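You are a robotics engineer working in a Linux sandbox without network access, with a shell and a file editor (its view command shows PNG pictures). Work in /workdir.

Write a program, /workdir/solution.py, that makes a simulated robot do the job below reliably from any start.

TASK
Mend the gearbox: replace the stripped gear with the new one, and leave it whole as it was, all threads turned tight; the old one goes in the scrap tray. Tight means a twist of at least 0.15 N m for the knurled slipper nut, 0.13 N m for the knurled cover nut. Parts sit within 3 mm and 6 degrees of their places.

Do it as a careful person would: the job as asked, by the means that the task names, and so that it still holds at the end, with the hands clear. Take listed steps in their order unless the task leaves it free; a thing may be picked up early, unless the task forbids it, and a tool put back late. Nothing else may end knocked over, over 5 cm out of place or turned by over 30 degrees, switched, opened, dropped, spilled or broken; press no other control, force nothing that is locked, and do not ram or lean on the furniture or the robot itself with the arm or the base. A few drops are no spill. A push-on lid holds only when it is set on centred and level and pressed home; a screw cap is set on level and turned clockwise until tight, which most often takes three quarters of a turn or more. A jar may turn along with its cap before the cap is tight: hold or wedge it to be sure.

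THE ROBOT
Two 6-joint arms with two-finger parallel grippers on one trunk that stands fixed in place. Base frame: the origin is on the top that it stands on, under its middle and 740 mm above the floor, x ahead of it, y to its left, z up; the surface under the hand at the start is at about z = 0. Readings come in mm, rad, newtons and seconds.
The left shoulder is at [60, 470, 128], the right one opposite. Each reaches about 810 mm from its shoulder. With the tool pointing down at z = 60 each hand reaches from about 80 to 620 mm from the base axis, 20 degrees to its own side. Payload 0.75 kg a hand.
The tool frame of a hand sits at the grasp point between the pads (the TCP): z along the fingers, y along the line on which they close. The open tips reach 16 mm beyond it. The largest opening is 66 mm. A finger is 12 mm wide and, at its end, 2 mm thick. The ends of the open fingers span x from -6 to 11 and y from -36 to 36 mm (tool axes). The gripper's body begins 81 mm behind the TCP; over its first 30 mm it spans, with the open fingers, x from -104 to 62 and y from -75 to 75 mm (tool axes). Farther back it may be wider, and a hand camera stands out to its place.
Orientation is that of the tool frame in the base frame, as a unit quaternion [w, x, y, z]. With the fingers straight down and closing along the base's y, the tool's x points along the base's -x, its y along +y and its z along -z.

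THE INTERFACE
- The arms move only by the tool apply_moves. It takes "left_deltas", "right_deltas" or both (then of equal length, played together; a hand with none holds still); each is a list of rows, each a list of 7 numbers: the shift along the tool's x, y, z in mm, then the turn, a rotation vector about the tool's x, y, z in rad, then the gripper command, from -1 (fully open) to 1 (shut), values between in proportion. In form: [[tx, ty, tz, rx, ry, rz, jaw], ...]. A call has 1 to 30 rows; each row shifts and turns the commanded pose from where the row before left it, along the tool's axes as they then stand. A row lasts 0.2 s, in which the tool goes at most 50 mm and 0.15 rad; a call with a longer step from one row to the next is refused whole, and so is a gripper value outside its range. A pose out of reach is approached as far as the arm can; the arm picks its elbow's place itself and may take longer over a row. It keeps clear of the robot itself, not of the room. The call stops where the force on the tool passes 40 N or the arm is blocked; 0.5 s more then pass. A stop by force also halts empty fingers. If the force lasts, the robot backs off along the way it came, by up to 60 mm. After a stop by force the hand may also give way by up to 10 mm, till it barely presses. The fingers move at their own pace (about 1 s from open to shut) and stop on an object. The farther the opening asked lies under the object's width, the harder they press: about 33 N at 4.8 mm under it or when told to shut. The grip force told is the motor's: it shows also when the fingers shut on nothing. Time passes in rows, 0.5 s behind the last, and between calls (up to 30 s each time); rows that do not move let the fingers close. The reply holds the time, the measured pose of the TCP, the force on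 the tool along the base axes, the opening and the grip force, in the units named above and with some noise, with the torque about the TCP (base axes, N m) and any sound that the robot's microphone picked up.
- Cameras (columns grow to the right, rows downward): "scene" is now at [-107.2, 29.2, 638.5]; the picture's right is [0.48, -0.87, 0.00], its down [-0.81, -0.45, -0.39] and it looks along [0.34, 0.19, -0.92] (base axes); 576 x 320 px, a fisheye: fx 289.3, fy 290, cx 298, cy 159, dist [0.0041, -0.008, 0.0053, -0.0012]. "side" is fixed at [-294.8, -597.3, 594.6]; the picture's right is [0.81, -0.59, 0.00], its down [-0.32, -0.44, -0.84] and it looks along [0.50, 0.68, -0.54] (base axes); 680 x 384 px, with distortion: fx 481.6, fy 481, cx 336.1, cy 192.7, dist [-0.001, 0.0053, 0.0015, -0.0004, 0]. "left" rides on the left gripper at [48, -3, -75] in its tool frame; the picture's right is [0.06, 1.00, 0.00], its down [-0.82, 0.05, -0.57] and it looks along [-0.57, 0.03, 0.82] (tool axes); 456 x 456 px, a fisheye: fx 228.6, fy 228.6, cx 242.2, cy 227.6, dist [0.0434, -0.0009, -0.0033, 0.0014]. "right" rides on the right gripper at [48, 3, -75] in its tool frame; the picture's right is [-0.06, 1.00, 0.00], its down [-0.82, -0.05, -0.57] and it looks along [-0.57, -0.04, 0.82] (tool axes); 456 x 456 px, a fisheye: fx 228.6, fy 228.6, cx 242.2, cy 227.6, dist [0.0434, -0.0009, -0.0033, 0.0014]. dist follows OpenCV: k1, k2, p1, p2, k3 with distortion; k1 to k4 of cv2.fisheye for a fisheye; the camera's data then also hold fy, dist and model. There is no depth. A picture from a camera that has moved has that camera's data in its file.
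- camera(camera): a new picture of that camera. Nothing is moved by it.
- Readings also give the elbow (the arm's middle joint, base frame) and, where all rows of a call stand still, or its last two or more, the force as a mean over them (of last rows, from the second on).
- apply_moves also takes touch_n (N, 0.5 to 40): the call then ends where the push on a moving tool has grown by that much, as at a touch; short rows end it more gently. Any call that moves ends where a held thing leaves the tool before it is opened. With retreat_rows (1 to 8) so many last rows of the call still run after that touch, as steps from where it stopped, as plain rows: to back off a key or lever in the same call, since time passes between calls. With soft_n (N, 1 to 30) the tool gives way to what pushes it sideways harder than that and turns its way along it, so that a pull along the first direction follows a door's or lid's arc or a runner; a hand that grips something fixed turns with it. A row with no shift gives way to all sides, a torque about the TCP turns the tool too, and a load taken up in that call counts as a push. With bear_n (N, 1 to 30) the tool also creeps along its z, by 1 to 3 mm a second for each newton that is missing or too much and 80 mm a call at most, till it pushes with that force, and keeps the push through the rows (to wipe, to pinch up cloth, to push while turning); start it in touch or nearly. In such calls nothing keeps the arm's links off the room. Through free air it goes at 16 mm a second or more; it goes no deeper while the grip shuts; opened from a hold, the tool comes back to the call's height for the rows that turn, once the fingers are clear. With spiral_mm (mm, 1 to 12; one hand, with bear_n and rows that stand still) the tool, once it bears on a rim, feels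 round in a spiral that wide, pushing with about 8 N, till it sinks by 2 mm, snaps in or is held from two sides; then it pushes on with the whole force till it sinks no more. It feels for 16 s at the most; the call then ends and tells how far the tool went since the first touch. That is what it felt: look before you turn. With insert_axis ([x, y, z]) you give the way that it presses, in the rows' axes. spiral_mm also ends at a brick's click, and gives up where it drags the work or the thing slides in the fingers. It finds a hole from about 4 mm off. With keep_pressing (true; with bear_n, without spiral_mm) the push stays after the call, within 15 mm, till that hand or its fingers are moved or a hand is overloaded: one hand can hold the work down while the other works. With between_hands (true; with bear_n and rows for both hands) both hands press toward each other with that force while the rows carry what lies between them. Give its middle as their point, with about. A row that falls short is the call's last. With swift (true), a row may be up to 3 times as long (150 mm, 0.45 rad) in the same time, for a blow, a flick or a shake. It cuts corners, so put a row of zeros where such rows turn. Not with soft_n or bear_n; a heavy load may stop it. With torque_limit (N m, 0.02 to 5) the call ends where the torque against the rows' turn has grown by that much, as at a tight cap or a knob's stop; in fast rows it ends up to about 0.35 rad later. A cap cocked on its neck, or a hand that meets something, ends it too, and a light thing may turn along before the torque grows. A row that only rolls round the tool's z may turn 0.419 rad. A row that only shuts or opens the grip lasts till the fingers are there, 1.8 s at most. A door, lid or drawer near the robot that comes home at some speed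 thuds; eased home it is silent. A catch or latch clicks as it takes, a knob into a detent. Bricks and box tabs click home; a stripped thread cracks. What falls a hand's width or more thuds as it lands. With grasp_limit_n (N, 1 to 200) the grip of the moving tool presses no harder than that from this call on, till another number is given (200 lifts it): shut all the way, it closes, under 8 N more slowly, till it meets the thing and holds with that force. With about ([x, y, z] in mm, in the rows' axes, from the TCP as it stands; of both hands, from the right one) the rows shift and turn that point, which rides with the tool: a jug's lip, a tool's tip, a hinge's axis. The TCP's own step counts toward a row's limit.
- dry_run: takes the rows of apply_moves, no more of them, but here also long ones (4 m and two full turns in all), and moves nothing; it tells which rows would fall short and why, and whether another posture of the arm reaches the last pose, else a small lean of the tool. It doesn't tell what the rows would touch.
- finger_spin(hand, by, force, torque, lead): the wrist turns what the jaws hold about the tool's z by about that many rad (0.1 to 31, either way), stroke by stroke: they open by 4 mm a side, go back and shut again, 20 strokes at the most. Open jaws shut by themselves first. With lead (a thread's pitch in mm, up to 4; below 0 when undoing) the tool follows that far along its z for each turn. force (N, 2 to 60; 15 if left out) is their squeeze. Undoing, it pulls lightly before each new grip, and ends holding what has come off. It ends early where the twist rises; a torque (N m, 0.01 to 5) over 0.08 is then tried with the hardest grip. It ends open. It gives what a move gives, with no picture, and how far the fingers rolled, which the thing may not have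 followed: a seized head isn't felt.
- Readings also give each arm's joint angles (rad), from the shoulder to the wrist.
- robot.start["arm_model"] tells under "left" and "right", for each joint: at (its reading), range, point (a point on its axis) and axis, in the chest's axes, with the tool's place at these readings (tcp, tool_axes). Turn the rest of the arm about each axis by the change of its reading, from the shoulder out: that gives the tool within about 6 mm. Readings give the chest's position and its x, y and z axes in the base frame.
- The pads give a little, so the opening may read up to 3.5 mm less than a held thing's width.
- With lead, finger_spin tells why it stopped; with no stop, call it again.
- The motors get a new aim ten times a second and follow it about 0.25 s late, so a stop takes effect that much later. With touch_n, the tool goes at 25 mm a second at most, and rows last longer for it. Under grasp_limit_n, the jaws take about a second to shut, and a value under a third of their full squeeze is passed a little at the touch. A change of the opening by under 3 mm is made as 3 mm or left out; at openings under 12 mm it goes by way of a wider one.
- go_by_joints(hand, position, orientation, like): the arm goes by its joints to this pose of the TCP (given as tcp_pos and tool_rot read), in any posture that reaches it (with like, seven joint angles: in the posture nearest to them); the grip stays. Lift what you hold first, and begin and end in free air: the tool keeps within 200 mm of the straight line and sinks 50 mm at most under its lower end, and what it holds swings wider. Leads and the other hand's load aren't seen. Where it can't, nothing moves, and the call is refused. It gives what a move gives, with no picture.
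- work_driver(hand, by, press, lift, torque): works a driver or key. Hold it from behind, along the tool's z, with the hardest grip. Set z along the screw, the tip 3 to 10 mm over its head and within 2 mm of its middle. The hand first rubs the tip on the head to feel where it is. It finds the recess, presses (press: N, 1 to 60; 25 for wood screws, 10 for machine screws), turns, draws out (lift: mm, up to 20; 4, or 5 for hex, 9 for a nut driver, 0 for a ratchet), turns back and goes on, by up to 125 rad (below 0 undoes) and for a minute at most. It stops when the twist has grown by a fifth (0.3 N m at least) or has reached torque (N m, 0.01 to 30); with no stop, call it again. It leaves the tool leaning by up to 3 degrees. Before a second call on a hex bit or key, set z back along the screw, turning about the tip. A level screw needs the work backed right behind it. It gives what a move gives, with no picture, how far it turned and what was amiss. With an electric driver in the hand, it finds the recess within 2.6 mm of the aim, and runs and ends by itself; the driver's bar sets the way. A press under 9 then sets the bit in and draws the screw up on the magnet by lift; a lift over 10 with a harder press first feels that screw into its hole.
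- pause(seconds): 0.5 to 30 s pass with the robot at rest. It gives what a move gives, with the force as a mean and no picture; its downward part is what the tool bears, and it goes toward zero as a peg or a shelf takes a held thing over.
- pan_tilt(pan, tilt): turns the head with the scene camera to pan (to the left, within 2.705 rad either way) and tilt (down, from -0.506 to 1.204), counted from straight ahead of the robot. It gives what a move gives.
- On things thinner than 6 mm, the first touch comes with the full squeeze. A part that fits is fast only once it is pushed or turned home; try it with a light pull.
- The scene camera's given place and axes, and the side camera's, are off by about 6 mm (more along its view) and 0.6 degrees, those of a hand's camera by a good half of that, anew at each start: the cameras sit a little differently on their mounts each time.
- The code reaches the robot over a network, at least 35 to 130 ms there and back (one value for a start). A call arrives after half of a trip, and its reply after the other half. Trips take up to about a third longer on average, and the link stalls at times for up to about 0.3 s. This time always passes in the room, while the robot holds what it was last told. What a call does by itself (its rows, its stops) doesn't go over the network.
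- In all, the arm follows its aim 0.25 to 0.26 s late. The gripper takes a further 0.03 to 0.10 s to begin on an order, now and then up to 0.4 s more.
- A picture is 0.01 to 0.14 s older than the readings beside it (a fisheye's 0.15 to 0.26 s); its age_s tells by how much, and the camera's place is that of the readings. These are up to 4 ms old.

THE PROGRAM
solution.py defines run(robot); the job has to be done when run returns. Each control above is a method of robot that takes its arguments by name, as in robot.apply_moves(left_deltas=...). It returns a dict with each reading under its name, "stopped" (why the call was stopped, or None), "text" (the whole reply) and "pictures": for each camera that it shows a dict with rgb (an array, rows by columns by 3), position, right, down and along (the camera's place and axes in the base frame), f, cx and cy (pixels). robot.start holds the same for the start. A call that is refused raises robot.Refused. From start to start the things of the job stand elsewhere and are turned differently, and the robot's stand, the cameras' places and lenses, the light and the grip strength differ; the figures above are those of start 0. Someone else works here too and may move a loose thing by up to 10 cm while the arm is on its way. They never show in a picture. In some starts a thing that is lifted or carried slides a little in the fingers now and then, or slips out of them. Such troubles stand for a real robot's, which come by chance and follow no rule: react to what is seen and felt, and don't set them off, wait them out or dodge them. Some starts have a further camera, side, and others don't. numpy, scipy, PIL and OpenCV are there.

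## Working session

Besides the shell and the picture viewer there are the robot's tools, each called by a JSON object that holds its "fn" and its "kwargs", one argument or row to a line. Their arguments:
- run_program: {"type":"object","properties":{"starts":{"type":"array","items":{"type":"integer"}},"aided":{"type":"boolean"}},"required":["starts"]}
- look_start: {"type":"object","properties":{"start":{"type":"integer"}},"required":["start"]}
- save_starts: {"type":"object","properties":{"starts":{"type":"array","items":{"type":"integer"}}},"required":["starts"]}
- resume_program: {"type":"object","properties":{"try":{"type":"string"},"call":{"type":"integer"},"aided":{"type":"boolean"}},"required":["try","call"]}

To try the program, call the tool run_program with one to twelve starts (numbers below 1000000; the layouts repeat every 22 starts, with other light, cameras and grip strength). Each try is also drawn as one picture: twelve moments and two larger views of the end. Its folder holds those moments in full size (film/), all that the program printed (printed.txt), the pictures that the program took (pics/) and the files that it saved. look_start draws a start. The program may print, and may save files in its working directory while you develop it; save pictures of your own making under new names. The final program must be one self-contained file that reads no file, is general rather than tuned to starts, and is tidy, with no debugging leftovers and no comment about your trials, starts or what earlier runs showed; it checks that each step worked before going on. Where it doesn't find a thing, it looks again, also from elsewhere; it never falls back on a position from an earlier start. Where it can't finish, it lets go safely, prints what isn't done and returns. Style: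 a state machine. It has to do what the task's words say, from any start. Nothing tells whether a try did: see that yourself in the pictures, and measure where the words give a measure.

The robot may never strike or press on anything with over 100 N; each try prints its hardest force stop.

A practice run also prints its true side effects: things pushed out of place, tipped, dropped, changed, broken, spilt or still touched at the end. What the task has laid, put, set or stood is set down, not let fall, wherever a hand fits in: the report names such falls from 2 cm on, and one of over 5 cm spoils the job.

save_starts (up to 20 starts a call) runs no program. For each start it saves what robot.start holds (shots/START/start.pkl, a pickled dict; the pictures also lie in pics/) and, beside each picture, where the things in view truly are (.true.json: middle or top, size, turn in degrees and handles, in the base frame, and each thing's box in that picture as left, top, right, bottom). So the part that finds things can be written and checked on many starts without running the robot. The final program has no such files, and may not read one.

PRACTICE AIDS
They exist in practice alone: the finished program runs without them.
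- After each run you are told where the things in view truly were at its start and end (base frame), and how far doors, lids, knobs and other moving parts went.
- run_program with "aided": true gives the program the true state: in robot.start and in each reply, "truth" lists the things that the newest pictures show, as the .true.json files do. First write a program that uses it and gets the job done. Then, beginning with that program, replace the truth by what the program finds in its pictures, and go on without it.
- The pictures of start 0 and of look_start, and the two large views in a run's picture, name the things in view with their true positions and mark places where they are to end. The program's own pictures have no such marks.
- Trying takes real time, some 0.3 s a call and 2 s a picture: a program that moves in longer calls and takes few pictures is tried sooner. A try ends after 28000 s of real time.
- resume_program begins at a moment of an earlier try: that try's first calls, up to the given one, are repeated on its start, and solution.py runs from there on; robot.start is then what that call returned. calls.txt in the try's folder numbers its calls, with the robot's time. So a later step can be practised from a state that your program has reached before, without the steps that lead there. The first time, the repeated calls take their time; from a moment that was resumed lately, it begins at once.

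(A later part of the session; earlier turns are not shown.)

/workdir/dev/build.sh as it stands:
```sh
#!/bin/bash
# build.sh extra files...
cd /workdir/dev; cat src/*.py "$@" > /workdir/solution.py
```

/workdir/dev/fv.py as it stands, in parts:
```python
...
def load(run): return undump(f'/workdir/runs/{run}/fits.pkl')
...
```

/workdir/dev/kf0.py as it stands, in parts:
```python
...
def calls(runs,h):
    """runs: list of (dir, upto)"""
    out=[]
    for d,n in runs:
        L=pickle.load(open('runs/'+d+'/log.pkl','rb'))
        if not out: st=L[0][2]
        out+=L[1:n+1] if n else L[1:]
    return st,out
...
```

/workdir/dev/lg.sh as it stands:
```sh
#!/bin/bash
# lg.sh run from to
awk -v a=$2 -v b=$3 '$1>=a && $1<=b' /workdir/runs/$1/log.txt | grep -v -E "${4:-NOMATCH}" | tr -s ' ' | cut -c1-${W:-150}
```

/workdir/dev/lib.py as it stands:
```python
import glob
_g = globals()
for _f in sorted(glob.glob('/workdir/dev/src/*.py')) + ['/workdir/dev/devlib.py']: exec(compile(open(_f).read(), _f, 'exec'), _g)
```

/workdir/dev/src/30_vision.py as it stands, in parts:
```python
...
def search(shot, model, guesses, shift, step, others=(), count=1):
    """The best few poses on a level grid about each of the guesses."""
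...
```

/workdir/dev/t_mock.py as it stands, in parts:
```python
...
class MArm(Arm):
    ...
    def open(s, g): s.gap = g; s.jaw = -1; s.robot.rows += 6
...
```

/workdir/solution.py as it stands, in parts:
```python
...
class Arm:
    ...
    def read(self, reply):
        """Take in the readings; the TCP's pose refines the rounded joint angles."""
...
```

```bash
cd /workdir/runs; cat 038_*/log.txt | grep -E "DROP|LANDED" | paste - - | sed -E 's/.*DROP ([a-z ]+) row [0-9]+\/[0-9]+ at \[[^ ]+ [^ ]+ ([^]]+)\] (\[[^]]*\]).*tilt ([0-9]+) (\[[^]]*\]) dist ([0-9]+).*/\1|h\2|\3|t\4 z\5 d\6/' | sort | awk -F'|' '{if($1!=p){printf "\n%s: ",$1;p=$1}; gsub(/\.[0-9]/,"",$2); gsub(/\.[0-9]/,"",$4); printf "%s%s %s; ",$2,($3=="[]"?"":"*"),$4}' | cut -c1-420
```

```text
collar: h152* t0 z[12, 19] d4; h152* t0 z[12, 19] d6; h153* t90 z[-2, 23] d46; h154* t180 z[0, 7] d50; h154 t0 z[0, 7] d78; h155* t90 z[-3, 23] d63; h50 t180 z[0, 7] d23; h50 t180 z[0, 7] d21; h51 t0 z[0, 7] d4; h77 t0 z[0, 7] d13; 
cover nut: h100 t0 z[0, 13] d4; h125 t90 z[-4, 24] d39; h150* t0 z[138, 151] d10; h150* t0 z[99, 112] d5; h150* t0 z[0, 13] d5; h150* t0 z[0, 13] d95; h151* t0 z[0, 13] d79; h151* t0 z[138, 151] d9; h151 t0 z[0, 13] d86; h50 t0 z[0, 13] d9; h75 t0 z[0, 13] d3; h75 t0 z[0, 13] d3; 
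cover: h121* t0 z[0, 72] d17; h144* t0 z[-740, -668] d1018; h144* t0 z[0, 72] d6; h144* t44 z[46, 182] d52; h145* t114 z[-35, 83] d29; h145* t37 z[56, 188] d21; h145* t114 z[-35, 83] d24; h146* t114 z[-35, 83] d97; h146* t0 z[0, 72] d34; h146* t4 z[-1, 79] d10; h73* t0 z[0, 72] d17; h84* t0 z[0, 72] d14; 
friction disc: h103 t0 z[0, 4] d11; h128 t0 z[0, 4] d3; h154* t0 z[0, 4] d21; h155* t27 z[-1, 23] d48; h155* t0 z[0, 4] d149; h155* t19 z[-3, 20] d19; h155* t180 z[11, 15] d54; h200 t0 z[0, 4] d60; h50 t0 z[0, 4] d1; h77 t0 z[0, 4] d3; 
pressure plate: h148* t180 z[0, 11] d54; h148 t0 z[0, 11] d13; h149* t143 z[-10, 31] d75; h149* t180 z[12, 23] d73; h149 t0 z[0, 11] d10; h149* t180 z[-740, -729] d543; h150* t23 z[-3, 28] d96; h150* t0 z[0, 11] d9; h194 t180 z[0, 11] d176; h99 t0 z[0, 11] d4; 
slipper nut: h151* t0 z[0, 11] d14; h151* t180 z[12, 23] d28; h151* t180 z[0, 11] d26; h152* t0 z[33, 44] d13; h152* t180 z[0, 11] d26; h152* t0 z[0, 11] d8; h152 t0 z[0, 11] d3; h152 t0 z[0, 11] d7; h152 t0 z[0, 11] d8; h196 t90 z[0, 24] d97; 
spring: h100 t90 z[10, 28] d71; h125 t0 z[0, 13] d1; h150* t0 z[12, 25] d12; h150 t0 z[0, 13] d19; h150 t0 z[0, 13] d34; h150* t0 z[19, 32] d8; h150* t180 z[12, 25] d65; h151* t90 z[-2, 17] d49; h151* t0 z[12, 25] d10; h151* t90 z[-3, 17] d186; 
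stripped gear: h149* t123 z[-11, 60] d73; h151* t180 z[0, 12] d53; h152* t0 z[28, 40] d31; h152* t153 z[-9, 38] d14; h152* t169 z[-4, 22] d72; h152* t0 z[0, 12] d109; h152* t33 z[-6, 46] d21; h153* t0 z[28, 40] d18; h154* t0 z[0, 12] d85; h154* t0 z[0, 12] d29; 
```

```bash
cd /workdir/dev; OMP_NUM_THREADS=1 python t_mock.py 1 8 13 2>&1 | cut -c1-330 | tail -8; ./build.sh devlib.py harness.py; python -c "import ast;ast.parse(open('/workdir/solution.py').read())"; awk 'length>120{print FILENAME": "FNR}' src/*.py
```

```text
1 (236,-84) l0/90(264,238)(222,308) l0/0(278,308) l0/0(250,350) l0/0(334,322) l0/0(334,322) r3/45(180,-191) l0/0 l0/0 l0/0 l0/0 l0/0 l0/185[5.4] l0/90 r0/331[5.4] | 1144s 140pics near 20 cpu 7
8 (236,-112) r9/90(278,-168)(278,-238) r6/90(320,-224) r6/90(236,-70) r6/90(236,-308) l-6/-45(194,140) r-9/-60(161,-203) l-6/-45 l-6/-45 r6/90 r6/90 r6/90 r12/152[2.0] r9/90 r9/124[1.1] | 1939s 218pics near 10 cpu 10
13 (362,-154) r-12/-90(516,-210)(334,-112) r-3/-45(320,-70) r-6/-45(390,-182) r-6/-45(320,-182) r-3/-45(306,-336) l29/-15(436,178) r-3/-45 r-3/-45 r-6/-45 r-6/-45 r-3/-45 r-3/6[2.6] r-12/-90 r-9/-35[1.0] | 1777s 216pics near 17 cpu 8
```

{"fn": "run_program", "kwargs": {
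  "starts": [132,134,136,138,139,140,141,143,145,149,152,153],
  "aided": true
}}

```text
start 132: the program ran to its end; ended at 1680 s after 932 calls; force stops 0; side effects: none; picture: runs/041_start132/film.png
truly, at the start (base frame, mm): gearbox case middle [175.0, 26.0, 65.0], turned -102.0 degrees; new gear middle [114.0, 275.0, 12.0], turned -89.0 degrees; clutch cover middle [170.0, 4.0, 102.0], turned -102.0 degrees; knurled cover nut middle [163.0, -32.0, 105.0], turned -102.0 degrees; scrap tray top [100.0, -227.0, 4.0], turned -106.0 degrees; leaflet middle [379.0, 0.0, 133.0], turned -91.0 degrees; scrap tray middle [100.0, -227.0, 14.0], turned -106.0 degrees; ribbed board middle [115.0, 227.0, 7.0], turned -89.0 degrees
truly, at the end (base frame, mm): gearbox case middle [175.0, 26.0, 65.0], turned -102.0 degrees; new gear middle [174.0, 23.0, 80.0], turned -101.0 degrees; clutch cover middle [170.0, 5.0, 102.0], turned -103.0 degrees; knurled cover nut middle [163.0, -32.0, 105.0], turned 60.0 degrees; stripped gear middle [100.0, -225.0, 10.0], turned -69.0 degrees; scrap tray top [101.0, -221.0, 4.0], turned -106.0 degrees; sensor plug middle [235.0, 485.0, 6.0], turned 90.0 degrees; sensor lead middle [338.0, 506.0, 3.0]; sensor plug middle [235.0, 527.0, 6.0], turned 90.0 degrees; blue phase plug middle [232.0, 571.0, 6.0], turned 90.0 degrees; blue phase lead middle [338.0, 592.0, 3.0]; blue phase plug middle [232.0, 613.0, 6.0], turned 90.0 degrees; ribbed board middle [115.0, 227.0, 7.0], turned -88.0 degrees; scrap tray middle [101.0, -221.0, 14.0], turned -106.0 degrees; leaflet middle [379.0, 0.0, 133.0], turned -91.0 degrees
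The gear is replaced, both nuts are tight and the old gear lies in the scrap tray.
END 932 calls 1680 s, cpu 29 ['sli 0.25', 'cov 0.25']

start 134: the program ran to its end; ended at 2099 s after 1221 calls; force stops 0; side effects: none; picture: runs/041_start134/film.png
truly, at the start (base frame, mm): gearbox case middle [180.0, 10.0, 65.0], turned -121.0 degrees; new gear middle [158.0, 324.0, 12.0], turned -91.0 degrees; clutch cover middle [168.0, -9.0, 102.0], turned -121.0 degrees; knurled cover nut middle [149.0, -41.0, 105.0], turned -121.0 degrees; scrap tray top [221.0, -237.0, 4.0], turned -112.0 degrees; leaflet middle [418.0, 117.0, 133.0], turned -87.0 degrees; scrap tray middle [221.0, -237.0, 14.0], turned -112.0 degrees; ribbed board middle [157.0, 276.0, 7.0], turned -91.0 degrees
truly, at the end (base frame, mm): gearbox case middle [180.0, 9.0, 65.0], turned -121.0 degrees; new gear middle [178.0, 7.0, 80.0], turned 175.0 degrees; friction disc middle [178.0, 6.0, 88.0], turned -125.0 degrees; pressure plate middle [178.0, 7.0, 95.0], turned 168.0 degrees; slipper spring middle [179.0, 7.0, 107.0], turned -94.0 degrees; clutch cover middle [169.0, -10.0, 102.0], turned -122.0 degrees; knurled cover nut middle [149.0, -41.0, 105.0], turned 15.0 degrees; stripped gear middle [223.0, -235.0, 10.0], turned -126.0 degrees; scrap tray top [222.0, -231.0, 4.0], turned -112.0 degrees; sensor plug middle [285.0, 535.0, 6.0], turned 90.0 degrees; scrap tray middle [222.0, -231.0, 14.0], turned -112.0 degrees; ribbed board middle [157.0, 276.0, 7.0], turned -90.0 degrees; sensor plug middle [285.0, 577.0, 6.0], turned 90.0 degrees; sensor lead middle [388.0, 556.0, 3.0]; leaflet middle [418.0, 117.0, 133.0], turned -87.0 degrees; blue phase plug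 middle [282.0, 621.0, 6.0], turned 90.0 degrees
put on (pressure plate): it sits 8 mm too high
The gear is replaced, both nuts are tight and the old gear lies in the scrap tray.
END 1221 calls 2099 s, cpu 35 ['sli 0.26', 'cov 0.28']

start 136: the program ran to its end; ended at 1426 s after 773 calls; force stops 0; side effects: none; picture: runs/041_start136/film.png
truly, at the start (base frame, mm): gearbox case middle [183.0, -38.0, 65.0], turned -114.0 degrees; new gear middle [176.0, 324.0, 12.0], turned -95.0 degrees; clutch cover middle [174.0, -58.0, 102.0], turned -114.0 degrees; knurled cover nut middle [159.0, -92.0, 105.0], turned -114.0 degrees; scrap tray top [193.0, -251.0, 4.0], turned -79.0 degrees; sensor lead middle [388.0, 556.0, 3.0]; sensor plug middle [285.0, 535.0, 6.0], turned 90.0 degrees; sensor plug middle [285.0, 577.0, 6.0], turned 90.0 degrees; blue phase lead middle [388.0, 642.0, 3.0]; blue phase plug middle [282.0, 621.0, 6.0], turned 90.0 degrees; blue phase plug middle [282.0, 663.0, 6.0], turned 90.0 degrees; scrap tray middle [193.0, -251.0, 14.0], turned -79.0 degrees; ribbed board middle [172.0, 276.0, 7.0], turned -95.0 degrees; leaflet middle [422.0, 79.0, 133.0], turned -87.0 degrees; motor test rig middle [370.0, 870.0, 27.0], turned -90.0 degrees
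truly, at the end (base frame, mm): gearbox case middle [184.0, -38.0, 65.0], turned -114.0 degrees; new gear middle [182.0, -41.0, 80.0], turned -144.0 degrees; friction disc middle [182.0, -41.0, 88.0], turned -101.0 degrees; pressure plate middle [183.0, -41.0, 95.0], turned -111.0 degrees; slipper spring middle [183.0, -41.0, 107.0], turned -117.0 degrees; spring collar middle [182.0, -41.0, 117.0], turned -119.0 degrees; clutch cover middle [175.0, -58.0, 102.0], turned -115.0 degrees; knurled slipper nut middle [182.0, -41.0, 126.0], turned 170.0 degrees; knurled cover nut middle [159.0, -92.0, 105.0], turned 174.0 degrees; stripped gear middle [188.0, -251.0, 10.0], turned 87.0 degrees; scrap tray top [191.0, -246.0, 4.0], turned -79.0 degrees; sensor plug middle [285.0, 535.0, 6.0], turned 90.0 degrees; ribbed board middle [172.0, 277.0, 7.0], turned -95.0 degrees; scrap tray middle [191.0, -246.0, 14.0], turned -79.0 degrees; sensor plug middle [285.0, 577.0, 6.0], turned 90.0 degrees; sensor lead middle [388.0, 556.0, 3.0]
The gear is replaced, both nuts are tight and the old gear lies in the scrap tray.
END 773 calls 1426 s, cpu 28 ['sli 0.26', 'cov 0.27']

start 138: the program ran to its end; ended at 1491 s after 831 calls; force stops 0; side effects: none; picture: runs/041_start138/film.png
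truly, at the start (base frame, mm): gearbox case middle [181.0, 71.0, 65.0], turned -122.0 degrees; new gear middle [183.0, 331.0, 12.0], turned -90.0 degrees; clutch cover middle [169.0, 53.0, 102.0], turned -122.0 degrees; knurled cover nut middle [149.0, 21.0, 105.0], turned -122.0 degrees; scrap tray top [199.0, -212.0, 4.0], turned -92.0 degrees; leaflet middle [421.0, 94.0, 133.0], turned -95.0 degrees; scrap tray middle [199.0, -212.0, 14.0], turned -92.0 degrees; ribbed board middle [183.0, 283.0, 7.0], turned -90.0 degrees
truly, at the end (base frame, mm): gearbox case middle [181.0, 71.0, 65.0], turned -123.0 degrees; new gear middle [179.0, 68.0, 80.0], turned -164.0 degrees; clutch cover middle [170.0, 53.0, 102.0], turned -122.0 degrees; knurled cover nut middle [159.0, 50.0, 109.0], turned 46.0 degrees; stripped gear middle [200.0, -210.0, 10.0], turned 137.0 degrees; scrap tray top [198.0, -206.0, 4.0], turned -93.0 degrees; sensor plug middle [285.0, 535.0, 6.0], turned 90.0 degrees; ribbed board middle [184.0, 283.0, 7.0], turned -89.0 degrees; sensor plug middle [285.0, 577.0, 6.0], turned 90.0 degrees; scrap tray middle [198.0, -206.0, 14.0], turned -93.0 degrees; sensor lead middle [388.0, 556.0, 3.0]; blue phase plug middle [282.0, 621.0, 6.0], turned 90.0 degrees; leaflet middle [421.0, 94.0, 133.0], turned -95.0 degrees; blue phase plug middle [282.0, 663.0, 6.0], turned 90.0 degrees; blue phase lead middle [388.0, 642.0, 3.0]
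put on (cover nut): it sits askew in the fingers
screw on (cover nut): the fingers are 13 mm apart on it
screw on (cover nut): something is in the way of the left hand
screw on (cover nut): the gearbox is not where it was
screw on (cover nut): the fingers are 0 mm apart on it
screw on (cover nut): the fingers are 0 mm apart on it
Not done: the cover nut is not tight.
END 831 calls 1491 s, cpu 53 ['sli 0.26']

start 139: the program ran to its end; ended at 2004 s after 1095 calls; force stops 0; side effects: none; picture: runs/041_start139/film.png
truly, at the start (base frame, mm): gearbox case middle [396.0, -58.0, 65.0], turned 116.0 degrees; new gear middle [380.0, -391.0, 12.0], turned 93.0 degrees; clutch cover middle [386.0, -39.0, 102.0], turned 116.0 degrees; knurled cover nut middle [370.0, -5.0, 105.0], turned 116.0 degrees; scrap tray top [354.0, 211.0, 4.0], turned 101.0 degrees; leaflet middle [177.0, -159.0, 133.0], turned 86.0 degrees; scrap tray middle [354.0, 211.0, 14.0], turned 101.0 degrees; ribbed board middle [377.0, -343.0, 7.0], turned 93.0 degrees
truly, at the end (base frame, mm): gearbox case middle [395.0, -58.0, 65.0], turned 116.0 degrees; new gear middle [394.0, -55.0, 80.0], turned -179.0 degrees; clutch cover middle [387.0, -39.0, 102.0], turned 119.0 degrees; knurled cover nut middle [369.0, -5.0, 105.0], turned -19.0 degrees; stripped gear middle [351.0, 210.0, 10.0], turned 3.0 degrees; scrap tray top [353.0, 206.0, 4.0], turned 101.0 degrees; ribbed board middle [377.0, -343.0, 7.0], turned 93.0 degrees; leaflet middle [177.0, -159.0, 133.0], turned 86.0 degrees; scrap tray middle [353.0, 206.0, 14.0], turned 101.0 degrees; sensor plug middle [265.0, -585.0, 6.0], turned -90.0 degrees; sensor plug middle [265.0, -627.0, 6.0], turned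 -90.0 degrees; sensor lead middle [161.0, -606.0, 3.0]; blue phase plug middle [268.0, -671.0, 6.0], turned -90.0 degrees; blue phase plug middle [268.0, -713.0, 6.0], turned -90.0 degrees; blue phase lead middle [162.0, -692.0, 3.0]
The gear is replaced, both nuts are tight and the old gear lies in the scrap tray.
END 1095 calls 2004 s, cpu 39 ['sli 0.27', 'cov 0.27']

start 140: the program ran to its end; ended at 2229 s after 1300 calls; force stops 0; side effects: none; picture: runs/041_start140/film.png
truly, at the start (base frame, mm): gearbox case middle [161.0, 13.0, 65.0], turned -108.0 degrees; new gear middle [139.0, 329.0, 12.0], turned -81.0 degrees; clutch cover middle [154.0, -8.0, 102.0], turned -108.0 degrees; knurled cover nut middle [142.0, -43.0, 105.0], turned -108.0 degrees; scrap tray top [161.0, -203.0, 4.0], turned -80.0 degrees; leaflet middle [421.0, 95.0, 133.0], turned -103.0 degrees; scrap tray middle [161.0, -203.0, 14.0], turned -80.0 degrees; ribbed board middle [146.0, 282.0, 7.0], turned -81.0 degrees
truly, at the end (base frame, mm): gearbox case middle [160.0, 13.0, 65.0], turned -108.0 degrees; new gear middle [159.0, 10.0, 80.0], turned -171.0 degrees; friction disc middle [159.0, 10.0, 88.0], turned -107.0 degrees; pressure plate middle [160.0, 10.0, 95.0], turned -96.0 degrees; slipper spring middle [159.0, 9.0, 107.0], turned -111.0 degrees; spring collar middle [159.0, 10.0, 117.0], turned -99.0 degrees; clutch cover middle [153.0, -8.0, 102.0], turned -109.0 degrees; knurled slipper nut middle [160.0, 10.0, 126.0], turned -65.0 degrees; knurled cover nut middle [142.0, -43.0, 105.0], turned 13.0 degrees; stripped gear middle [159.0, -202.0, 10.0], turned 85.0 degrees; scrap tray top [161.0, -198.0, 4.0], turned -81.0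 degrees; sensor plug middle [285.0, 535.0, 6.0], turned 90.0 degrees; ribbed board middle [147.0, 282.0, 7.0], turned -81.0 degrees; sensor plug middle [285.0, 577.0, 6.0], turned 90.0 degrees; sensor lead middle [388.0, 556.0, 3.0]; scrap tray middle [161.0, -198.0, 14.0], turned -81.0 degrees
The gear is replaced, both nuts are tight and the old gear lies in the scrap tray.
END 1300 calls 2229 s, cpu 37 ['sli 0.27', 'cov 0.26']

start 141: the program ran to its end; ended at 2968 s after 1618 calls; force stops 0; side effects: none; picture: runs/041_start141/film.png
truly, at the start (base frame, mm): gearbox case middle [146.0, 24.0, 65.0], turned -115.0 degrees; new gear middle [163.0, 321.0, 12.0], turned -92.0 degrees; clutch cover middle [137.0, 4.0, 102.0], turned -115.0 degrees; knurled cover nut middle [121.0, -29.0, 105.0], turned -115.0 degrees; scrap tray top [109.0, -202.0, 4.0], turned -104.0 degrees; leaflet middle [412.0, 59.0, 133.0], turned -98.0 degrees; scrap tray middle [109.0, -202.0, 14.0], turned -104.0 degrees; ribbed board middle [162.0, 273.0, 7.0], turned -92.0 degrees
truly, at the end (base frame, mm): gearbox case middle [146.0, 24.0, 65.0], turned -115.0 degrees; new gear middle [145.0, 21.0, 80.0], turned 166.0 degrees; friction disc middle [145.0, 21.0, 88.0], turned 80.0 degrees; pressure plate middle [145.0, 21.0, 95.0], turned -25.0 degrees; slipper spring middle [144.0, 20.0, 107.0], turned -144.0 degrees; spring collar middle [145.0, 21.0, 117.0], turned -136.0 degrees; clutch cover middle [136.0, 5.0, 102.0], turned -114.0 degrees; knurled slipper nut middle [145.0, 21.0, 126.0], turned -34.0 degrees; knurled cover nut middle [121.0, -30.0, 105.0], turned 46.0 degrees; stripped gear middle [110.0, -199.0, 10.0], turned -133.0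 degrees; scrap tray top [110.0, -196.0, 4.0], turned -103.0 degrees; sensor plug middle [285.0, 535.0, 6.0], turned 90.0 degrees; ribbed board middle [160.0, 273.0, 7.0], turned -92.0 degrees; sensor plug middle [285.0, 577.0, 6.0], turned 90.0 degrees; sensor lead middle [388.0, 556.0, 3.0]; blue phase plug middle [282.0, 621.0, 6.0], turned 90.0 degrees
take off (friction disc): the fingers are 46 mm apart on it
put on (new gear): it sits askew in the fingers
put on (collar): it sits askew in the fingers
The gear is replaced, both nuts are tight and the old gear lies in the scrap tray.
END 1618 calls 2968 s, cpu 46 ['sli 0.25', 'cov 0.26']

start 143: the program ran to its end; ended at 1803 s after 980 calls; force stops 0; side effects: none; picture: runs/041_start143/film.png
truly, at the start (base frame, mm): gearbox case middle [383.0, -10.0, 65.0], turned 72.0 degrees; new gear middle [395.0, -380.0, 12.0], turned 86.0 degrees; clutch cover middle [390.0, 11.0, 102.0], turned 72.0 degrees; knurled cover nut middle [402.0, 46.0, 105.0], turned 72.0 degrees; scrap tray top [420.0, 199.0, 4.0], turned 74.0 degrees; leaflet middle [174.0, -138.0, 133.0], turned 89.0 degrees; scrap tray middle [420.0, 199.0, 14.0], turned 74.0 degrees; ribbed board middle [398.0, -332.0, 7.0], turned 86.0 degrees
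truly, at the end (base frame, mm): gearbox case middle [381.0, -7.0, 65.0], turned 74.0 degrees; new gear middle [381.0, -4.0, 80.0], turned 146.0 degrees; clutch cover middle [387.0, 15.0, 102.0], turned 74.0 degrees; knurled cover nut middle [397.0, 50.0, 105.0], turned -17.0 degrees; stripped gear middle [418.0, 195.0, 10.0], turned -53.0 degrees; scrap tray top [419.0, 195.0, 4.0], turned 74.0 degrees; ribbed board middle [398.0, -331.0, 7.0], turned 86.0 degrees; sensor plug middle [265.0, -585.0, 6.0], turned -90.0 degrees; leaflet middle [174.0, -138.0, 133.0], turned 89.0 degrees; scrap tray middle [419.0, 195.0, 14.0], turned 74.0 degrees; sensor plug middle [265.0, -627.0, 6.0], turned -90.0 degrees; sensor lead middle [161.0, -606.0, 3.0]; blue phase plug middle [268.0, -671.0, 6.0], turned -90.0 degrees; blue phase plug middle [268.0, -713.0, 6.0], turned -90.0 degrees; blue phase lead middle [162.0, -692.0, 3.0]
The gear is replaced, both nuts are tight and the old gear lies in the scrap tray.
END 980 calls 1802 s, cpu 30 ['sli 0.28', 'cov 0.27']

start 145: the program ran to its end; ended at 724 s after 444 calls; force stops 0; side effects: none; picture: runs/041_start145/film.png
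truly, at the start (base frame, mm): gearbox case middle [427.0, -59.0, 65.0], turned 117.0 degrees; new gear middle [411.0, -364.0, 12.0], turned 95.0 degrees; clutch cover middle [417.0, -39.0, 102.0], turned 117.0 degrees; knurled cover nut middle [401.0, -6.0, 105.0], turned 117.0 degrees; scrap tray top [436.0, 178.0, 4.0], turned 120.0 degrees; leaflet middle [176.0, -67.0, 133.0], turned 94.0 degrees; scrap tray middle [436.0, 178.0, 14.0], turned 120.0 degrees; ribbed board middle [406.0, -316.0, 7.0], turned 95.0 degrees
truly, at the end (base frame, mm): gearbox case middle [427.0, -59.0, 65.0], turned 117.0 degrees; new gear middle [411.0, -364.0, 12.0], turned 95.0 degrees; clutch cover middle [415.0, -41.0, 102.0], turned 116.0 degrees; knurled cover nut middle [408.0, 17.0, 19.0], turned 94.0 degrees; scrap tray top [436.0, 178.0, 4.0], turned 120.0 degrees; ribbed board middle [406.0, -316.0, 7.0], turned 95.0 degrees; sensor plug middle [265.0, -585.0, 6.0], turned -90.0 degrees; sensor plug middle [265.0, -627.0, 6.0], turned -90.0 degrees; scrap tray middle [436.0, 178.0, 14.0], turned 120.0 degrees; sensor lead middle [162.0, -606.0, 3.0]; leaflet middle [176.0, -67.0, 133.0], turned 94.0 degrees; blue phase plug middle [268.0, -671.0, 6.0], turned -90.0 degrees; blue phase plug middle [268.0, -713.0, 6.0], turned -90.0 degrees; blue phase lead middle [162.0, -692.0, 3.0]
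unscrew (cover nut): the fingers are 0 mm apart on it
unscrew (cover nut): the fingers are 0 mm apart on it
unscrew (cover nut): the fingers are 0 mm apart on it
unscrew (cover nut): the fingers are 0 mm apart on it
unscrew (cover nut): the fingers are 0 mm apart on it
Not done: the stripped gear is not in the scrap tray.
Not done: the cover nut is not tight.
Not done: the new gear is not in place.
END 444 calls 724 s, cpu 23 []

start 149: the program ran to its end; ended at 2073 s after 1157 calls; force stops 0; side effects: none; picture: runs/041_start149/film.png
truly, at the start (base frame, mm): gearbox case middle [146.0, 46.0, 65.0], turned -64.0 degrees; new gear middle [164.0, 317.0, 12.0], turned -92.0 degrees; clutch cover middle [156.0, 27.0, 102.0], turned -64.0 degrees; knurled cover nut middle [172.0, -7.0, 105.0], turned -64.0 degrees; scrap tray top [141.0, -224.0, 4.0], turned -112.0 degrees; leaflet middle [351.0, 111.0, 133.0], turned -91.0 degrees; scrap tray middle [141.0, -224.0, 14.0], turned -112.0 degrees; ribbed board middle [162.0, 269.0, 7.0], turned -92.0 degrees
truly, at the end (base frame, mm): gearbox case middle [146.0, 46.0, 65.0], turned -64.0 degrees; new gear middle [147.0, 44.0, 80.0], turned -41.0 degrees; slipper spring middle [147.0, 44.0, 107.0], turned -66.0 degrees; spring collar middle [147.0, 43.0, 117.0], turned -69.0 degrees; clutch cover middle [157.0, 28.0, 102.0], turned -64.0 degrees; knurled slipper nut middle [147.0, 43.0, 126.0], turned 41.0 degrees; knurled cover nut middle [172.0, -7.0, 105.0], turned 170.0 degrees; stripped gear middle [142.0, -224.0, 10.0], turned -79.0 degrees; scrap tray top [143.0, -220.0, 4.0], turned -112.0 degrees; sensor plug middle [285.0, 535.0, 6.0], turned 90.0 degrees; ribbed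 board middle [162.0, 269.0, 7.0], turned -93.0 degrees; sensor plug middle [285.0, 577.0, 6.0], turned 90.0 degrees; sensor lead middle [388.0, 556.0, 3.0]; scrap tray middle [143.0, -220.0, 14.0], turned -112.0 degrees; leaflet middle [351.0, 111.0, 133.0], turned -91.0 degrees; blue phase plug middle [282.0, 621.0, 6.0], turned 90.0 degrees
pick up (pressure plate): it is not where it was
The gear is replaced, both nuts are tight and the old gear lies in the scrap tray.
END 1157 calls 2073 s, cpu 44 ['sli 0.27', 'cov 0.25']

start 152: the program ran to its end; ended at 945 s after 481 calls; force stops 0; side effects: none; picture: runs/041_start152/film.png
truly, at the start (base frame, mm): gearbox case middle [161.0, 21.0, 65.0], turned -53.0 degrees; new gear middle [130.0, 305.0, 12.0], turned -83.0 degrees; clutch cover middle [174.0, 4.0, 102.0], turned -53.0 degrees; knurled cover nut middle [197.0, -26.0, 105.0], turned -53.0 degrees; scrap tray top [135.0, -202.0, 4.0], turned -73.0 degrees; leaflet middle [432.0, 57.0, 133.0], turned -73.0 degrees; scrap tray middle [135.0, -202.0, 14.0], turned -73.0 degrees; ribbed board middle [136.0, 257.0, 7.0], turned -83.0 degrees
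truly, at the end (base frame, mm): gearbox case middle [161.0, 21.0, 65.0], turned -53.0 degrees; new gear middle [163.0, 19.0, 80.0], turned -23.0 degrees; friction disc middle [163.0, 19.0, 88.0], turned -155.0 degrees; pressure plate middle [162.0, 24.0, 131.0], turned -40.0 degrees; slipper spring middle [232.0, 256.0, 7.0], turned -125.0 degrees; spring collar middle [235.0, 213.0, 4.0], turned 139.0 degrees; clutch cover middle [258.0, 68.0, 36.0], turned -53.0 degrees; knurled slipper nut middle [248.0, 160.0, 6.0], turned -90.0 degrees; knurled cover nut middle [195.0, 129.0, 7.0], turned 163.0 degrees; stripped gear middle [130.0, -201.0, 10.0], turned -3.0 degrees; scrap tray top [132.0, -197.0, 4.0], turned -73.0 degrees; sensor plug middle [284.0, 535.0, 6.0], turned 90.0 degrees; sensor plug middle [284.0, 577.0, 6.0], turned 90.0 degrees; sensor lead middle [388.0, 556.0, 3.0]; ribbed board middle [135.0, 258.0, 7.0], turned -83.0 degrees; blue phase plug middle [282.0, 621.0, 6.0], turned 90.0 degrees
put on (pressure plate): stopped in row 19 (left hand): the held thing left the tool; the commanded pose is now the measured one
pick up (pressure plate): no hand can take it there
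pick up (pressure plate): no hand can take it there
pick up (pressure plate): no hand can take it there
pick up (pressure plate): no hand can take it there
pick up (pressure plate): no hand can take it there
Not done: the cover nut is not tight.
Not done: the cover is not in place.
Not done: the slipper nut is not tight.
Not done: the collar is not in place.
Not done: the spring is not in place.
Not done: the pressure plate is not in place.
END 481 calls 945 s, cpu 68 []

start 153: the program ran to its end; ended at 1338 s after 719 calls; force stops 0; side effects: none; picture: runs/041_start153/film.png
truly, at the start (base frame, mm): gearbox case middle [206.0, 8.0, 65.0], turned -52.0 degrees; new gear middle [174.0, 315.0, 12.0], turned -87.0 degrees; clutch cover middle [219.0, -9.0, 102.0], turned -52.0 degrees; knurled cover nut middle [242.0, -38.0, 105.0], turned -52.0 degrees; scrap tray top [156.0, -211.0, 4.0], turned -112.0 degrees; leaflet middle [431.0, 18.0, 133.0], turned -88.0 degrees; scrap tray middle [156.0, -211.0, 14.0], turned -112.0 degrees; ribbed board middle [177.0, 267.0, 7.0], turned -87.0 degrees
truly, at the end (base frame, mm): gearbox case middle [206.0, 9.0, 65.0], turned -51.0 degrees; new gear middle [208.0, 6.0, 80.0], turned -83.0 degrees; clutch cover middle [220.0, -9.0, 102.0], turned -50.0 degrees; knurled cover nut middle [243.0, -37.0, 105.0], turned -140.0 degrees; stripped gear middle [155.0, -210.0, 10.0], turned -21.0 degrees; scrap tray top [157.0, -206.0, 4.0], turned -112.0 degrees; sensor plug middle [285.0, 535.0, 6.0], turned 90.0 degrees; ribbed board middle [177.0, 267.0, 7.0], turned -87.0 degrees; sensor plug middle [285.0, 577.0, 6.0], turned 90.0 degrees; sensor lead middle [388.0, 556.0, 3.0];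 scrap tray middle [157.0, -206.0, 14.0], turned -112.0 degrees; blue phase plug middle [282.0, 621.0, 6.0], turned 90.0 degrees; blue phase lead middle [388.0, 642.0, 3.0]; blue phase plug middle [282.0, 663.0, 6.0], turned 90.0 degrees; leaflet middle [431.0, 18.0, 133.0], turned -88.0 degrees
The gear is replaced, both nuts are tight and the old gear lies in the scrap tray.
END 719 calls 1338 s, cpu 25 ['sli 0.28', 'cov 0.22']
```

```bash
cd /workdir/dev; n=$(grep -n "put_on cover nut" /workdir/runs/041_start138/log.txt | head -1 | awk '{print $2}'); W=140 ./lg.sh 041_start138 $((n-12)) 800 "tint" | cut -c1-140 | head -75
```

```text
 721 box 76/78 [-0.6 -0.5 -0.3] z0.0 T[181, 71] y-123 t
 721 rise 64/78 58/78 56/78 32/96 1.1 T[168, 54] y-122 t0 z[66.0, 138.0]
 721 == pick_up cover nut t=1294
 725 loose 45/46 [0.1 0.1 0.0] [276.5 155.1 0.0] T[279, 151] y169 t0 z[0.0, 13.0]
 727 loose 44/46 [0.0 -0.0 0.0] [276.5 155.0 0.0] T[279, 151] y169 t0 z[0.0, 13.0]
 730 grasp felt 0.0 miss [0.3 0.9 -0.4 0.4 0.2 0.0] gap 18.6 23.1
 732 held 34/36 [-0.5 -0.7 -0.1] [-4.1 0.2 3.3] tilt 0.4 gap 18.6 foot 19.5 T[279, 152] y169 t1 z[20.0, 33.0]
 732 grip left [181.2 9.0 1.6] onward False
 732 == put_on cover nut t=1314
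 735 held 35/37 [0.8 -0.2 0.1] [-3.3 0.0 3.4] tilt 0.9 gap 18.6 foot 147.3 ASKEW T[148, 21] y73 t1 z[146.0, 159.0]
 735 box 48/67 45/67 [-0.7 1.3 1.1] z0.0 T[181, 71] y-123 t
 735 TROUBLE it sits askew in the fingers
 735 == recover cover nut t=1324
 737 == set_down cover nut t=1327
 740 held 34/37 [-0.1 0.1 -0.0] [-3.4 0.1 3.4] tilt 0.3 gap 18.6 foot 25.2 ASKEW T[279, 152] y170 t1 z[23.0, 36.0]
 742 press 5.0 -> 6.5 foot 4.9 off [130.3 129.0] [0.2, -1.3, 0.3]
 743 press 5.0 -> 2.6 foot 2.3 off [130.2 128.5] [-2.5, 2.9, 4.3]
 744 press 5.0 -> -0.1 foot 2.4 off [131.0 128.0] [-2.2, 3.8, 9.6]
 747 loose 45/46 [-0.9 -0.0 0.0] [277.3 152.8 0.0] T[280, 149] y169 t0 z[0.0, 13.0]
 747 == pick_up cover nut t=1349
 750 loose 46/46 [0.1 -0.2 0.0] [277.4 152.7 0.0] T[280, 149] y169 t0 z[0.0, 13.0]
 752 loose 45/46 [0.1 0.5 0.0] [277.6 153.1 0.0] T[280, 149] y169 t0 z[0.0, 13.0]
 755 grasp felt 0.0 miss [-0.1 0.3 0.1 -0.0 -0.1 0.1] gap 18.6 23.2
 757 held 31/36 [-0.1 -0.2 -0.0] [-3.8 0.0 3.8] tilt 0.3 gap 18.6 foot 19.5 T[279, 148] y169 t0 z[20.0, 33.0]
 757 grip left [180.1 9.0 1.6] onward False
 757 == put_on cover nut t=1364
 760 held 27/37 27/37 [0.1 0.3 0.0] [-3.7 0.3 3.8] tilt 0.3 gap 18.6 foot 146.6 T[148, 20] y73 t0 z[148.0, 161.0]
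 760 box 44/66 44/66 [-0.0 0.0 0.1] z0.1 T[181, 71] y-123 t
 762 held 32/37 [-0.3 0.0 -0.0] [-4.1 0.3 3.7] tilt 0.6 gap 18.6 foot 117.1 T[149, 20] y73 t1 z[118.0, 132.0]
 762 box 43/61 43/61 [0.3 0.1 0.2] z0.0 T[181, 71] y-123 t
 767 press 7.0 -> 5.6 foot 106.4 off [-0.7 0.8] [-1.2, 5.6, -2.4]
 768 press 3.9 -> 0.1 foot 106.3 off [-0.6 0.4] [-0.2, -2.9, 3.0]
 769 turn -1.60 rise 6.25 twist 0.02 gap 18.6 grip 23.6 [2.5, -7.1, 2.3] 
 769 == screw_on cover nut t=1391
 772 box 41/72 29/63 [0.7 -0.0 -0.7] z0.0 T[181, 71] y-123 t
 780 ! grasp the fingers are 13 mm apart on it []
 780 TROUBLE the fingers are 13 mm apart on it
 780 == recover cover nut t=1406
 782 == screw_on cover nut t=1410
 785 box 44/78 25/70 [-0.2 -0.4 -0.2] z-0.0 T[181, 71] y-123 t
 787 box 36/71 36/71 [0.3 -0.3 0.2] z-0.0 T[181, 71] y-123 t
 790 box 29/66 20/75 [0.4 0.2 -0.1] z0.0 T[181, 71] y-123 t
 791 ! grasp something is in the way of the left hand []
 791 TROUBLE something is in the way of the left hand
 791 == recover cover nut t=1422
 793 == screw_on cover nut t=1425
 796 box 39/80 38/83 [-0.0 -0.8 -0.0] z-0.0 T[181, 71] y-123 t
 798 ! sight_gearbox the gearbox is not where it was [(20, 64), (20, 64)]
 798 TROUBLE the gearbox is not where it was
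 798 == recover cover nut t=1431
 800 == look_round cover nut t=1436
```

```bash
cd /workdir/dev; cat pv.py | head -20; cat > tr.py <<'EOF'
import pickle, sys, numpy as np
run, a, b, name = sys.argv[1], int(sys.argv[2]), int(sys.argv[3]), sys.argv[4]
c = pickle.load(open(f'/workdir/runs/{run}/calls.pkl', 'rb')); n0 = int(open(f'/workdir/runs/{run}/log.txt').read().split()[0]); last = None
for i, (nm, k, r) in enumerate(c):
    n = n0 + i + 1
    if a <= n <= b:
        t = [t for t in r.get('truth', []) or [] if t['name'] == name and 'centre' in t]; side = 'left' if 'left_deltas' in k or k.get('camera') == 'left' else 'right'
        s = t and (t[0]['centre'], t[0].get('tilt'), t[0].get('foot_top_z'), round(t[0]['yaw']))
        if s != last or len(sys.argv) > 5: print(n, nm[:3], len(k.get(side + '_deltas', [])), r.get(side + '_tcp_pos'), r.get(side + '_finger_gap'), *(s or []))
        last = s
EOF
python tr.py 041_start138 760 782 "knurled cover nut" all | head -30; python fv.py 041_start138:760,762,762.1,772
```

```text
"""pv.py run:n,n ... raw pictures side by side -> /tmp/s.png"""
exec(open('/workdir/dev/fv.py').read().split("if __name__")[0])
ims = []
for a in sys.argv[1:]:
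    run, ns = a.split(':')
    for n in ns.split(','):
        im = np.array(Image.open(pics(run)[int(n)]).convert('RGB')); im = np.ascontiguousarray(cv2.resize(im, (456, 456)) if im.shape[0] != 456 else im)
        cv2.putText(im, f'{run[4:]} {n}', (150, 440), 0, .5, (255, 255, 0), 1, cv2.LINE_AA); ims.append(im)
grid(ims, 3)
760 cam 0 None None [148.0, 20.0, 155.0] 0 [148.0, 161.0] 73
761 app 10 [147.5, 20.9, 137.3] 18.6 [149.0, 20.0, 125.0] 0 [118.0, 132.0] 73
762 cam 0 None None [149.0, 20.0, 125.0] 1 [118.0, 132.0] 73
763 app 5 [147.7, 23.4, 129.2] 18.6 [149.0, 22.0, 117.0] 1 [110.0, 124.0] 74
764 app 4 [147.7, 22.1, 130.4] 18.6 [149.0, 21.0, 118.0] 0 [111.0, 125.0] 74
765 app 4 [148.1, 20.8, 132.9] 18.6 [149.0, 20.0, 121.0] 0 [114.0, 127.0] 74
766 app 4 [147.4, 21.8, 132.1] 18.6 [149.0, 21.0, 120.0] 0 [114.0, 127.0] 74
767 app 6 [146.6, 22.4, 126.5] 18.6 [148.0, 21.0, 114.0] 1 [108.0, 121.0] 74
768 app 6 [146.9, 21.9, 126.4] 18.6 [148.0, 21.0, 114.0] 1 [108.0, 121.0] 74
769 app 12 [146.8, 20.4, 127.1] 18.6 [148.0, 23.0, 116.0] 1 [109.0, 122.0] -18
770 app 1 [147.1, 20.4, 127.0] 28.6 [142.0, 32.0, 109.0] 90 [97.0, 121.0] 4
771 app 12 [144.9, 21.5, 127.2] 28.6 [142.0, 26.0, 109.0] 60 [96.0, 123.0] -15
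772 cam 0 None None [142.0, 26.0, 109.0] 59 [96.0, 123.0] -14
773 app 4 [145.9, 22.2, 124.8] 28.8 [142.0, 28.0, 109.0] 89 [96.0, 121.0] 54
774 app 4 [146.0, 22.3, 124.9] 28.8 [142.0, 28.0, 109.0] 88 [96.0, 121.0] 53
775 app 4 [146.2, 22.4, 125.1] 28.8 [142.0, 28.0, 109.0] 88 [96.0, 121.0] 50
776 app 4 [146.3, 22.5, 125.2] 28.9 [142.0, 28.0, 109.0] 87 [96.0, 121.0] 47
777 app 4 [146.3, 23.1, 124.8] 28.7 [143.0, 28.0, 109.0] 87 [96.0, 121.0] 48
778 app 4 [146.8, 23.6, 125.0] 28.8 [143.0, 28.0, 109.0] 86 [96.0, 122.0] 41
779 app 4 [147.9, 21.9, 126.7] 28.9 [143.0, 27.0, 109.0] 74 [96.0, 123.0] 9
780 app 1 [142.3, 21.0, 127.5] 13.0 [143.0, 23.0, 110.0] 61 [97.0, 122.0] -28
781 app 1 [149.6, 22.1, 127.3] 29.2 [144.0, 26.0, 110.0] 63 [96.0, 123.0] -9
782 app 13 [153.4, 23.5, 170.0] 28.9 [140.0, 30.0, 109.0] 93 [97.0, 121.0] 62
```

View /tmp/s.png

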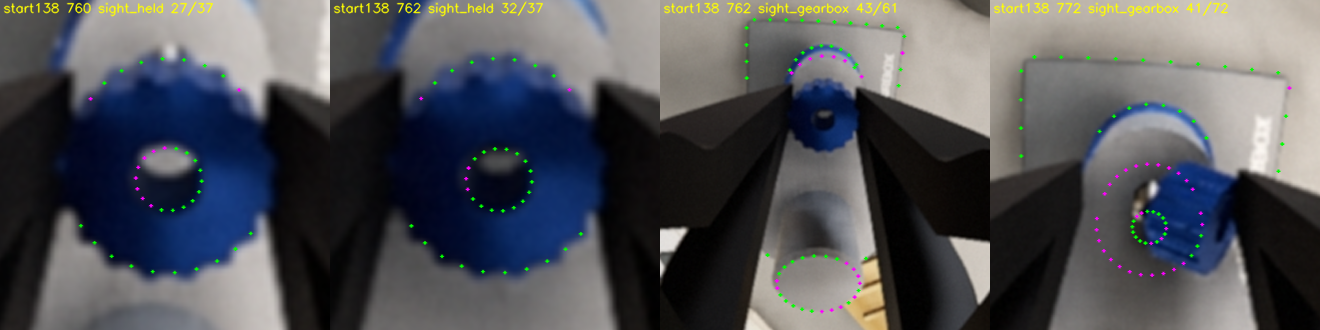

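```bash
cd /workdir/dev; cat > ng.py <<'EOF'
import pickle, sys, glob, os, re, numpy as np
for nut, tn, ref in (('cover nut', 'knurled cover nut', None), ('slipper nut', 'knurled slipper nut', None)):
  print(nut)
  for d in sorted(glob.glob('/workdir/runs/039_*') + glob.glob('/workdir/runs/04[01]_*')):
    L = open(d + '/log.txt').read().split('\n'); c = pickle.load(open(d + '/calls.pkl', 'rb')); n0 = int(L[0].split()[0]); on = False; out = []
    def T(n, name):
        for r in c[:n - n0][::-1]:
            t = [t for t in r[2].get('truth', []) or [] if t['name'] == name and 'centre' in t]
            if t: return t[0]
    for l in L:
        if '== ' in l: on = f'put_on {nut}' in l
        m = re.search(r'press .*foot ([\d.]+)', l)
        if on and m: n = int(l.split()[0]); out.append((n, float(m[1]), T(n, tn)['foot_top_z'][0]))
        if on and ' turn ' in l: n = int(l.split()[0]); a = T(n, tn); b = T(n + 1, tn); out.append(f"|{a['foot_top_z'][0]:.0f} {b['foot_top_z'][0]:.0f}")
    ends = [o for o, p in zip(out, out[1:] + [0]) if isinstance(o, str) or not isinstance(p, tuple) or p[0] > o[0] + 1]
    if out: print(os.path.basename(d)[9:], *[o if isinstance(o, str) else f'{o[1]:.1f}/{o[2]:.0f}' for o in ends], end=';  ')
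  print()
EOF
python ng.py | cut -c1-2200
```

```text
cover nut
24 105.0/105 |105 105;  28 104.0/105 |105 105;  29 105.0/105 |105 105;  30 104.5/105 |105 105;  31 104.7/105 |105 105;  39 107.5/108 104.6/105 |105 105;  42 104.2/105 |104 104;  55 105.6/105 |104 104;  70 105.1/105 |105 105;  111 105.9/105 |104 104;  113 104.8/105 |104 104;  115 105.8/106 |104 104;  120 104.9/105 |104 104;  122 104.5/105 |104 104;  124 105.3/105 |104 104;  129 104.9/105 |105 105;  35 103.7/105 |105 105;  38 104.7/105 |104 104;  55 105.4/105 |104 104;  132 104.8/105 |105 105;  134 104.9/105 |105 105;  136 104.7/105 |105 105;  138 106.3/108 |109 97;  139 105.2/105 |105 105;  140 104.6/105 |105 105;  141 104.8/105 |105 105;  143 104.9/105 |104 104;  149 104.8/105 |105 105;  153 104.8/105 |104 104;  
slipper nut
24 128.2/128 |128 128;  28 127.1/128 |127 127;  29 128.2/128 |128 128;  30 128.1/129 |130 128;  31 128.1/128 |128 128;  39 128.4/128 |130 128;  42 129.0/128 |128 128;  55 127.8/128 |128 128;  70 128.1/128 |127 127;  111 129.5/128 |127 127;  113 128.3/128 |127 127;  115 128.3/128 |127 127;  120 128.4/128 |127 127;  122 128.1/128 |127 127;  124 129.0/128 |127 127;  125 128.1/128 |127 127;  129 128.4/128 |127 127;  35 128.1/128 |128 128;  38 128.8/128 |128 128;  55 127.7/128 |128 128;  132 128.1/128 |128 128;  134 128.4/129 |131 128;  136 127.8/128 |127 127;  138 128.2/128 |127 127;  139 128.6/128 |128 128;  140 127.4/128 |128 128;  141 127.6/128 |128 128;  143 128.3/128 |128 128;  149 127.7/128 |128 128;  153 128.7/128 |127 127;  
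```

```bash
cd /workdir/dev; grep -n "TROUBLE" /workdir/runs/041_start145/log.txt | head -2; n=$(grep "TROUBLE" /workdir/runs/041_start145/log.txt | head -1 | awk '{print $1}'); W=120 ./lg.sh 041_start145 $((n-50)) $((n+1)) "tint|box" | tail -24;  python tr.py 041_start145 $((n-40)) $((n+1)) "knurled cover nut" | tail -22
```

```text
147: 402   TROUBLE the fingers are 0 mm apart on it
154: 411   TROUBLE the fingers are 0 mm apart on it
 357 grasp felt 0.0 miss [-0.3 -0.3 -0.2 -0.1 0.3 -0.2] gap 18.9 18.4
 358 turn 1.00 rise 5.41 twist -0.03 gap 18.9 grip 18.6 [-4.0, -4.6, 0.4] 
 363 grasp felt 0.0 miss [0.0 0.2 -1.0 -0.2 0.1 -0.0] gap 18.5 17.9
 364 turn 1.00 rise 5.57 twist 0.02 gap 18.5 grip 17.4 [-5.5, -7.2, -1.5] 
 370 grasp felt 0.0 miss [0.2 -0.1 -1.0 -0.1 -0.0 -0.2] gap 18.9 17.7
 371 turn 1.00 rise 5.73 twist -0.07 gap 18.9 grip 17.0 [5.9, 9.0, 6.6] 
 379 grasp felt 0.0 miss [-0.7 -0.2 0.8 -0.2 0.2 -0.1] gap 18.9 19.1
 380 turn 1.00 rise 5.89 twist 0.02 gap 18.5 grip 19.4 [3.5, 3.9, -0.4] 
 385 grasp felt 0.0 miss [0.1 0.1 -0.6 0.1 0.0 -0.0] gap 18.9 18.0
 386 turn 1.00 rise 6.05 twist 0.01 gap 18.9 grip 17.2 [4.4, 4.7, 0.9] 
 392 grasp felt 0.0 miss [0.3 0.0 0.8 0.0 -0.0 -0.1] gap 18.9 19.3
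 393 turn 1.00 rise 6.20 twist -0.02 gap 18.9 grip 18.4 [-7.2, -9.5, -3.7] 
 402 ! grasp the fingers are 0 mm apart on it []
 402 TROUBLE the fingers are 0 mm apart on it
 402 grip right [-34.4 -9.0 1.0] onward True
 402 == recover cover nut t=650
362 app 5 [397.9, -2.8, 124.7] 28.7 [399.0, -7.0, 111.0] 0 [104.0, 117.0] -85
363 app 1 [397.5, -3.0, 124.3] 18.5 [399.0, -7.0, 111.0] 0 [104.0, 117.0] -80
364 app 9 [398.4, -3.8, 123.5] 18.5 [399.0, -7.0, 111.0] 0 [105.0, 118.0] -22
371 app 9 [398.6, -3.7, 123.8] 18.9 [399.0, -7.0, 111.0] 0 [105.0, 118.0] 36
380 app 9 [398.3, -4.6, 125.8] 18.5 [399.0, -7.0, 111.0] 0 [105.0, 118.0] 94
386 app 9 [398.9, -3.5, 124.7] 18.9 [400.0, -6.0, 112.0] 0 [105.0, 118.0] 154
387 app 1 [398.9, -3.5, 124.8] 28.7 [400.0, -6.0, 111.0] 0 [105.0, 118.0] 154
392 app 1 [397.8, -3.0, 126.8] 18.9 [400.0, -6.0, 112.0] 0 [105.0, 118.0] 154
393 app 9 [399.4, -2.7, 129.4] 18.9 [400.0, -5.0, 115.0] 0 [109.0, 122.0] -146
394 app 1 [399.6, -2.2, 126.5] 28.7 [408.0, 17.0, 19.0] 180 [12.0, 25.0] 94
```

```bash
cd /workdir/dev; n=$(grep "TROUBLE" /workdir/runs/041_start152/log.txt | head -1 | awk '{print $1}'); W=150 ./lg.sh 041_start152 $((n-12)) $((n+22)) "tint" | head -28;  python tr.py 041_start152 $((n-6)) $((n+12)) "pressure plate" | tail -12; grep -c . /workdir/runs/041_start152/log.txt; python - <<EOF
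import pickle
c = pickle.load(open('/workdir/runs/041_start152/calls.pkl', 'rb'))
print([(i + 1) for i, x in enumerate(c) if x[0] == 'camera' and i > $n - 6], len(c[$n - 1][1]['left_deltas']))
EOF
```

```text
 452 box 80/83 [-0.3 -0.1 -0.1] z-0.4 T[161, 21] y-53 t0
 452 rise 28/31 28/31 16/32 8/34 -0.5 T[163, 19] y-155 t0 z[86.0, 90.0]
 452 == pick_up pressure plate t=848
 455 loose 55/68 [0.3 0.0 0.0] [234.9 306.1 0.0] T[233, 310] y-132 t0 z[0.0, 11.0]
 457 loose 55/63 [-0.1 0.1 0.0] [234.8 306.2 0.0] T[233, 310] y-132 t0 z[0.0, 11.0]
 459 press 5.0 -> 3.8 [-2.3, 1.8, 4.3]
 460 press 5.0 -> 0.1 [-5.0, 5.2, 18.2]
 461 grasp felt -0.8 miss [0.6 0.1 -0.7 0.9 0.4 -0.2] gap 18.7 25.8
 463 held 38/48 38/48 [-0.1 0.6 0.0] [-2.0 0.0 3.7] tilt 0.2 gap 18.7 foot 20.5 T[233, 308] y-133 t1 z[18.0, 29.0]
 463 grip left [45.0 6.0 0.0] onward False
 463 == put_on pressure plate t=867
 464 !! 464 apply_moves stopped in row 19 (left hand): the held thing left the tool; the commanded pose is now the measured one ['stopped in row 19 (l
 464 TROUBLE stopped in row 19 (left hand): the held thing left the tool; the commanded pose is now the measured one
 464 == recover pressure plate t=872
 467 == find pressure plate t=877
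 470 box 88/99 [0.6 0.4 0.0] z-0.1 T[161, 21] y-53 t0
 470 rise 17/47 16/46 11/46 18/46 None T[162, 24] y-40 t53 z[107.0, 155.0]
 470 == pick_up pressure plate t=882
 470 TROUBLE no hand can take it there
 470 grip left [45.0 6.0 0.0] onward False
 470 == recover pressure plate t=882
 472 == pick_up pressure plate t=895
 472 TROUBLE no hand can take it there
 472 grip left [45.0 6.0 0.0] onward False
 472 == recover pressure plate t=895
 474 == pick_up pressure plate t=907
 474 TROUBLE no hand can take it there
 474 grip left [45.0 6.0 0.0] onward False
458 app 7 [235.7, 307.4, 23.0] 32.8 [233.0, 310.0, 6.0] 0 [0.0, 11.0] -132
461 app 1 [236.3, 307.6, 19.2] 18.7 [234.0, 309.0, 6.0] 0 [0.0, 11.0] -133
462 app 9 [235.3, 306.1, 40.2] 18.7 [233.0, 308.0, 24.0] 1 [18.0, 29.0] -133
464 app 21 [168.2, 18.9, 159.7] 0.0 [162.0, 24.0, 131.0] 56 [106.0, 155.0] -36
466 app 1 [167.7, 18.4, 159.7] 33.1 [162.0, 24.0, 131.0] 53 [107.0, 155.0] -40
295
[463, 470] 21
```

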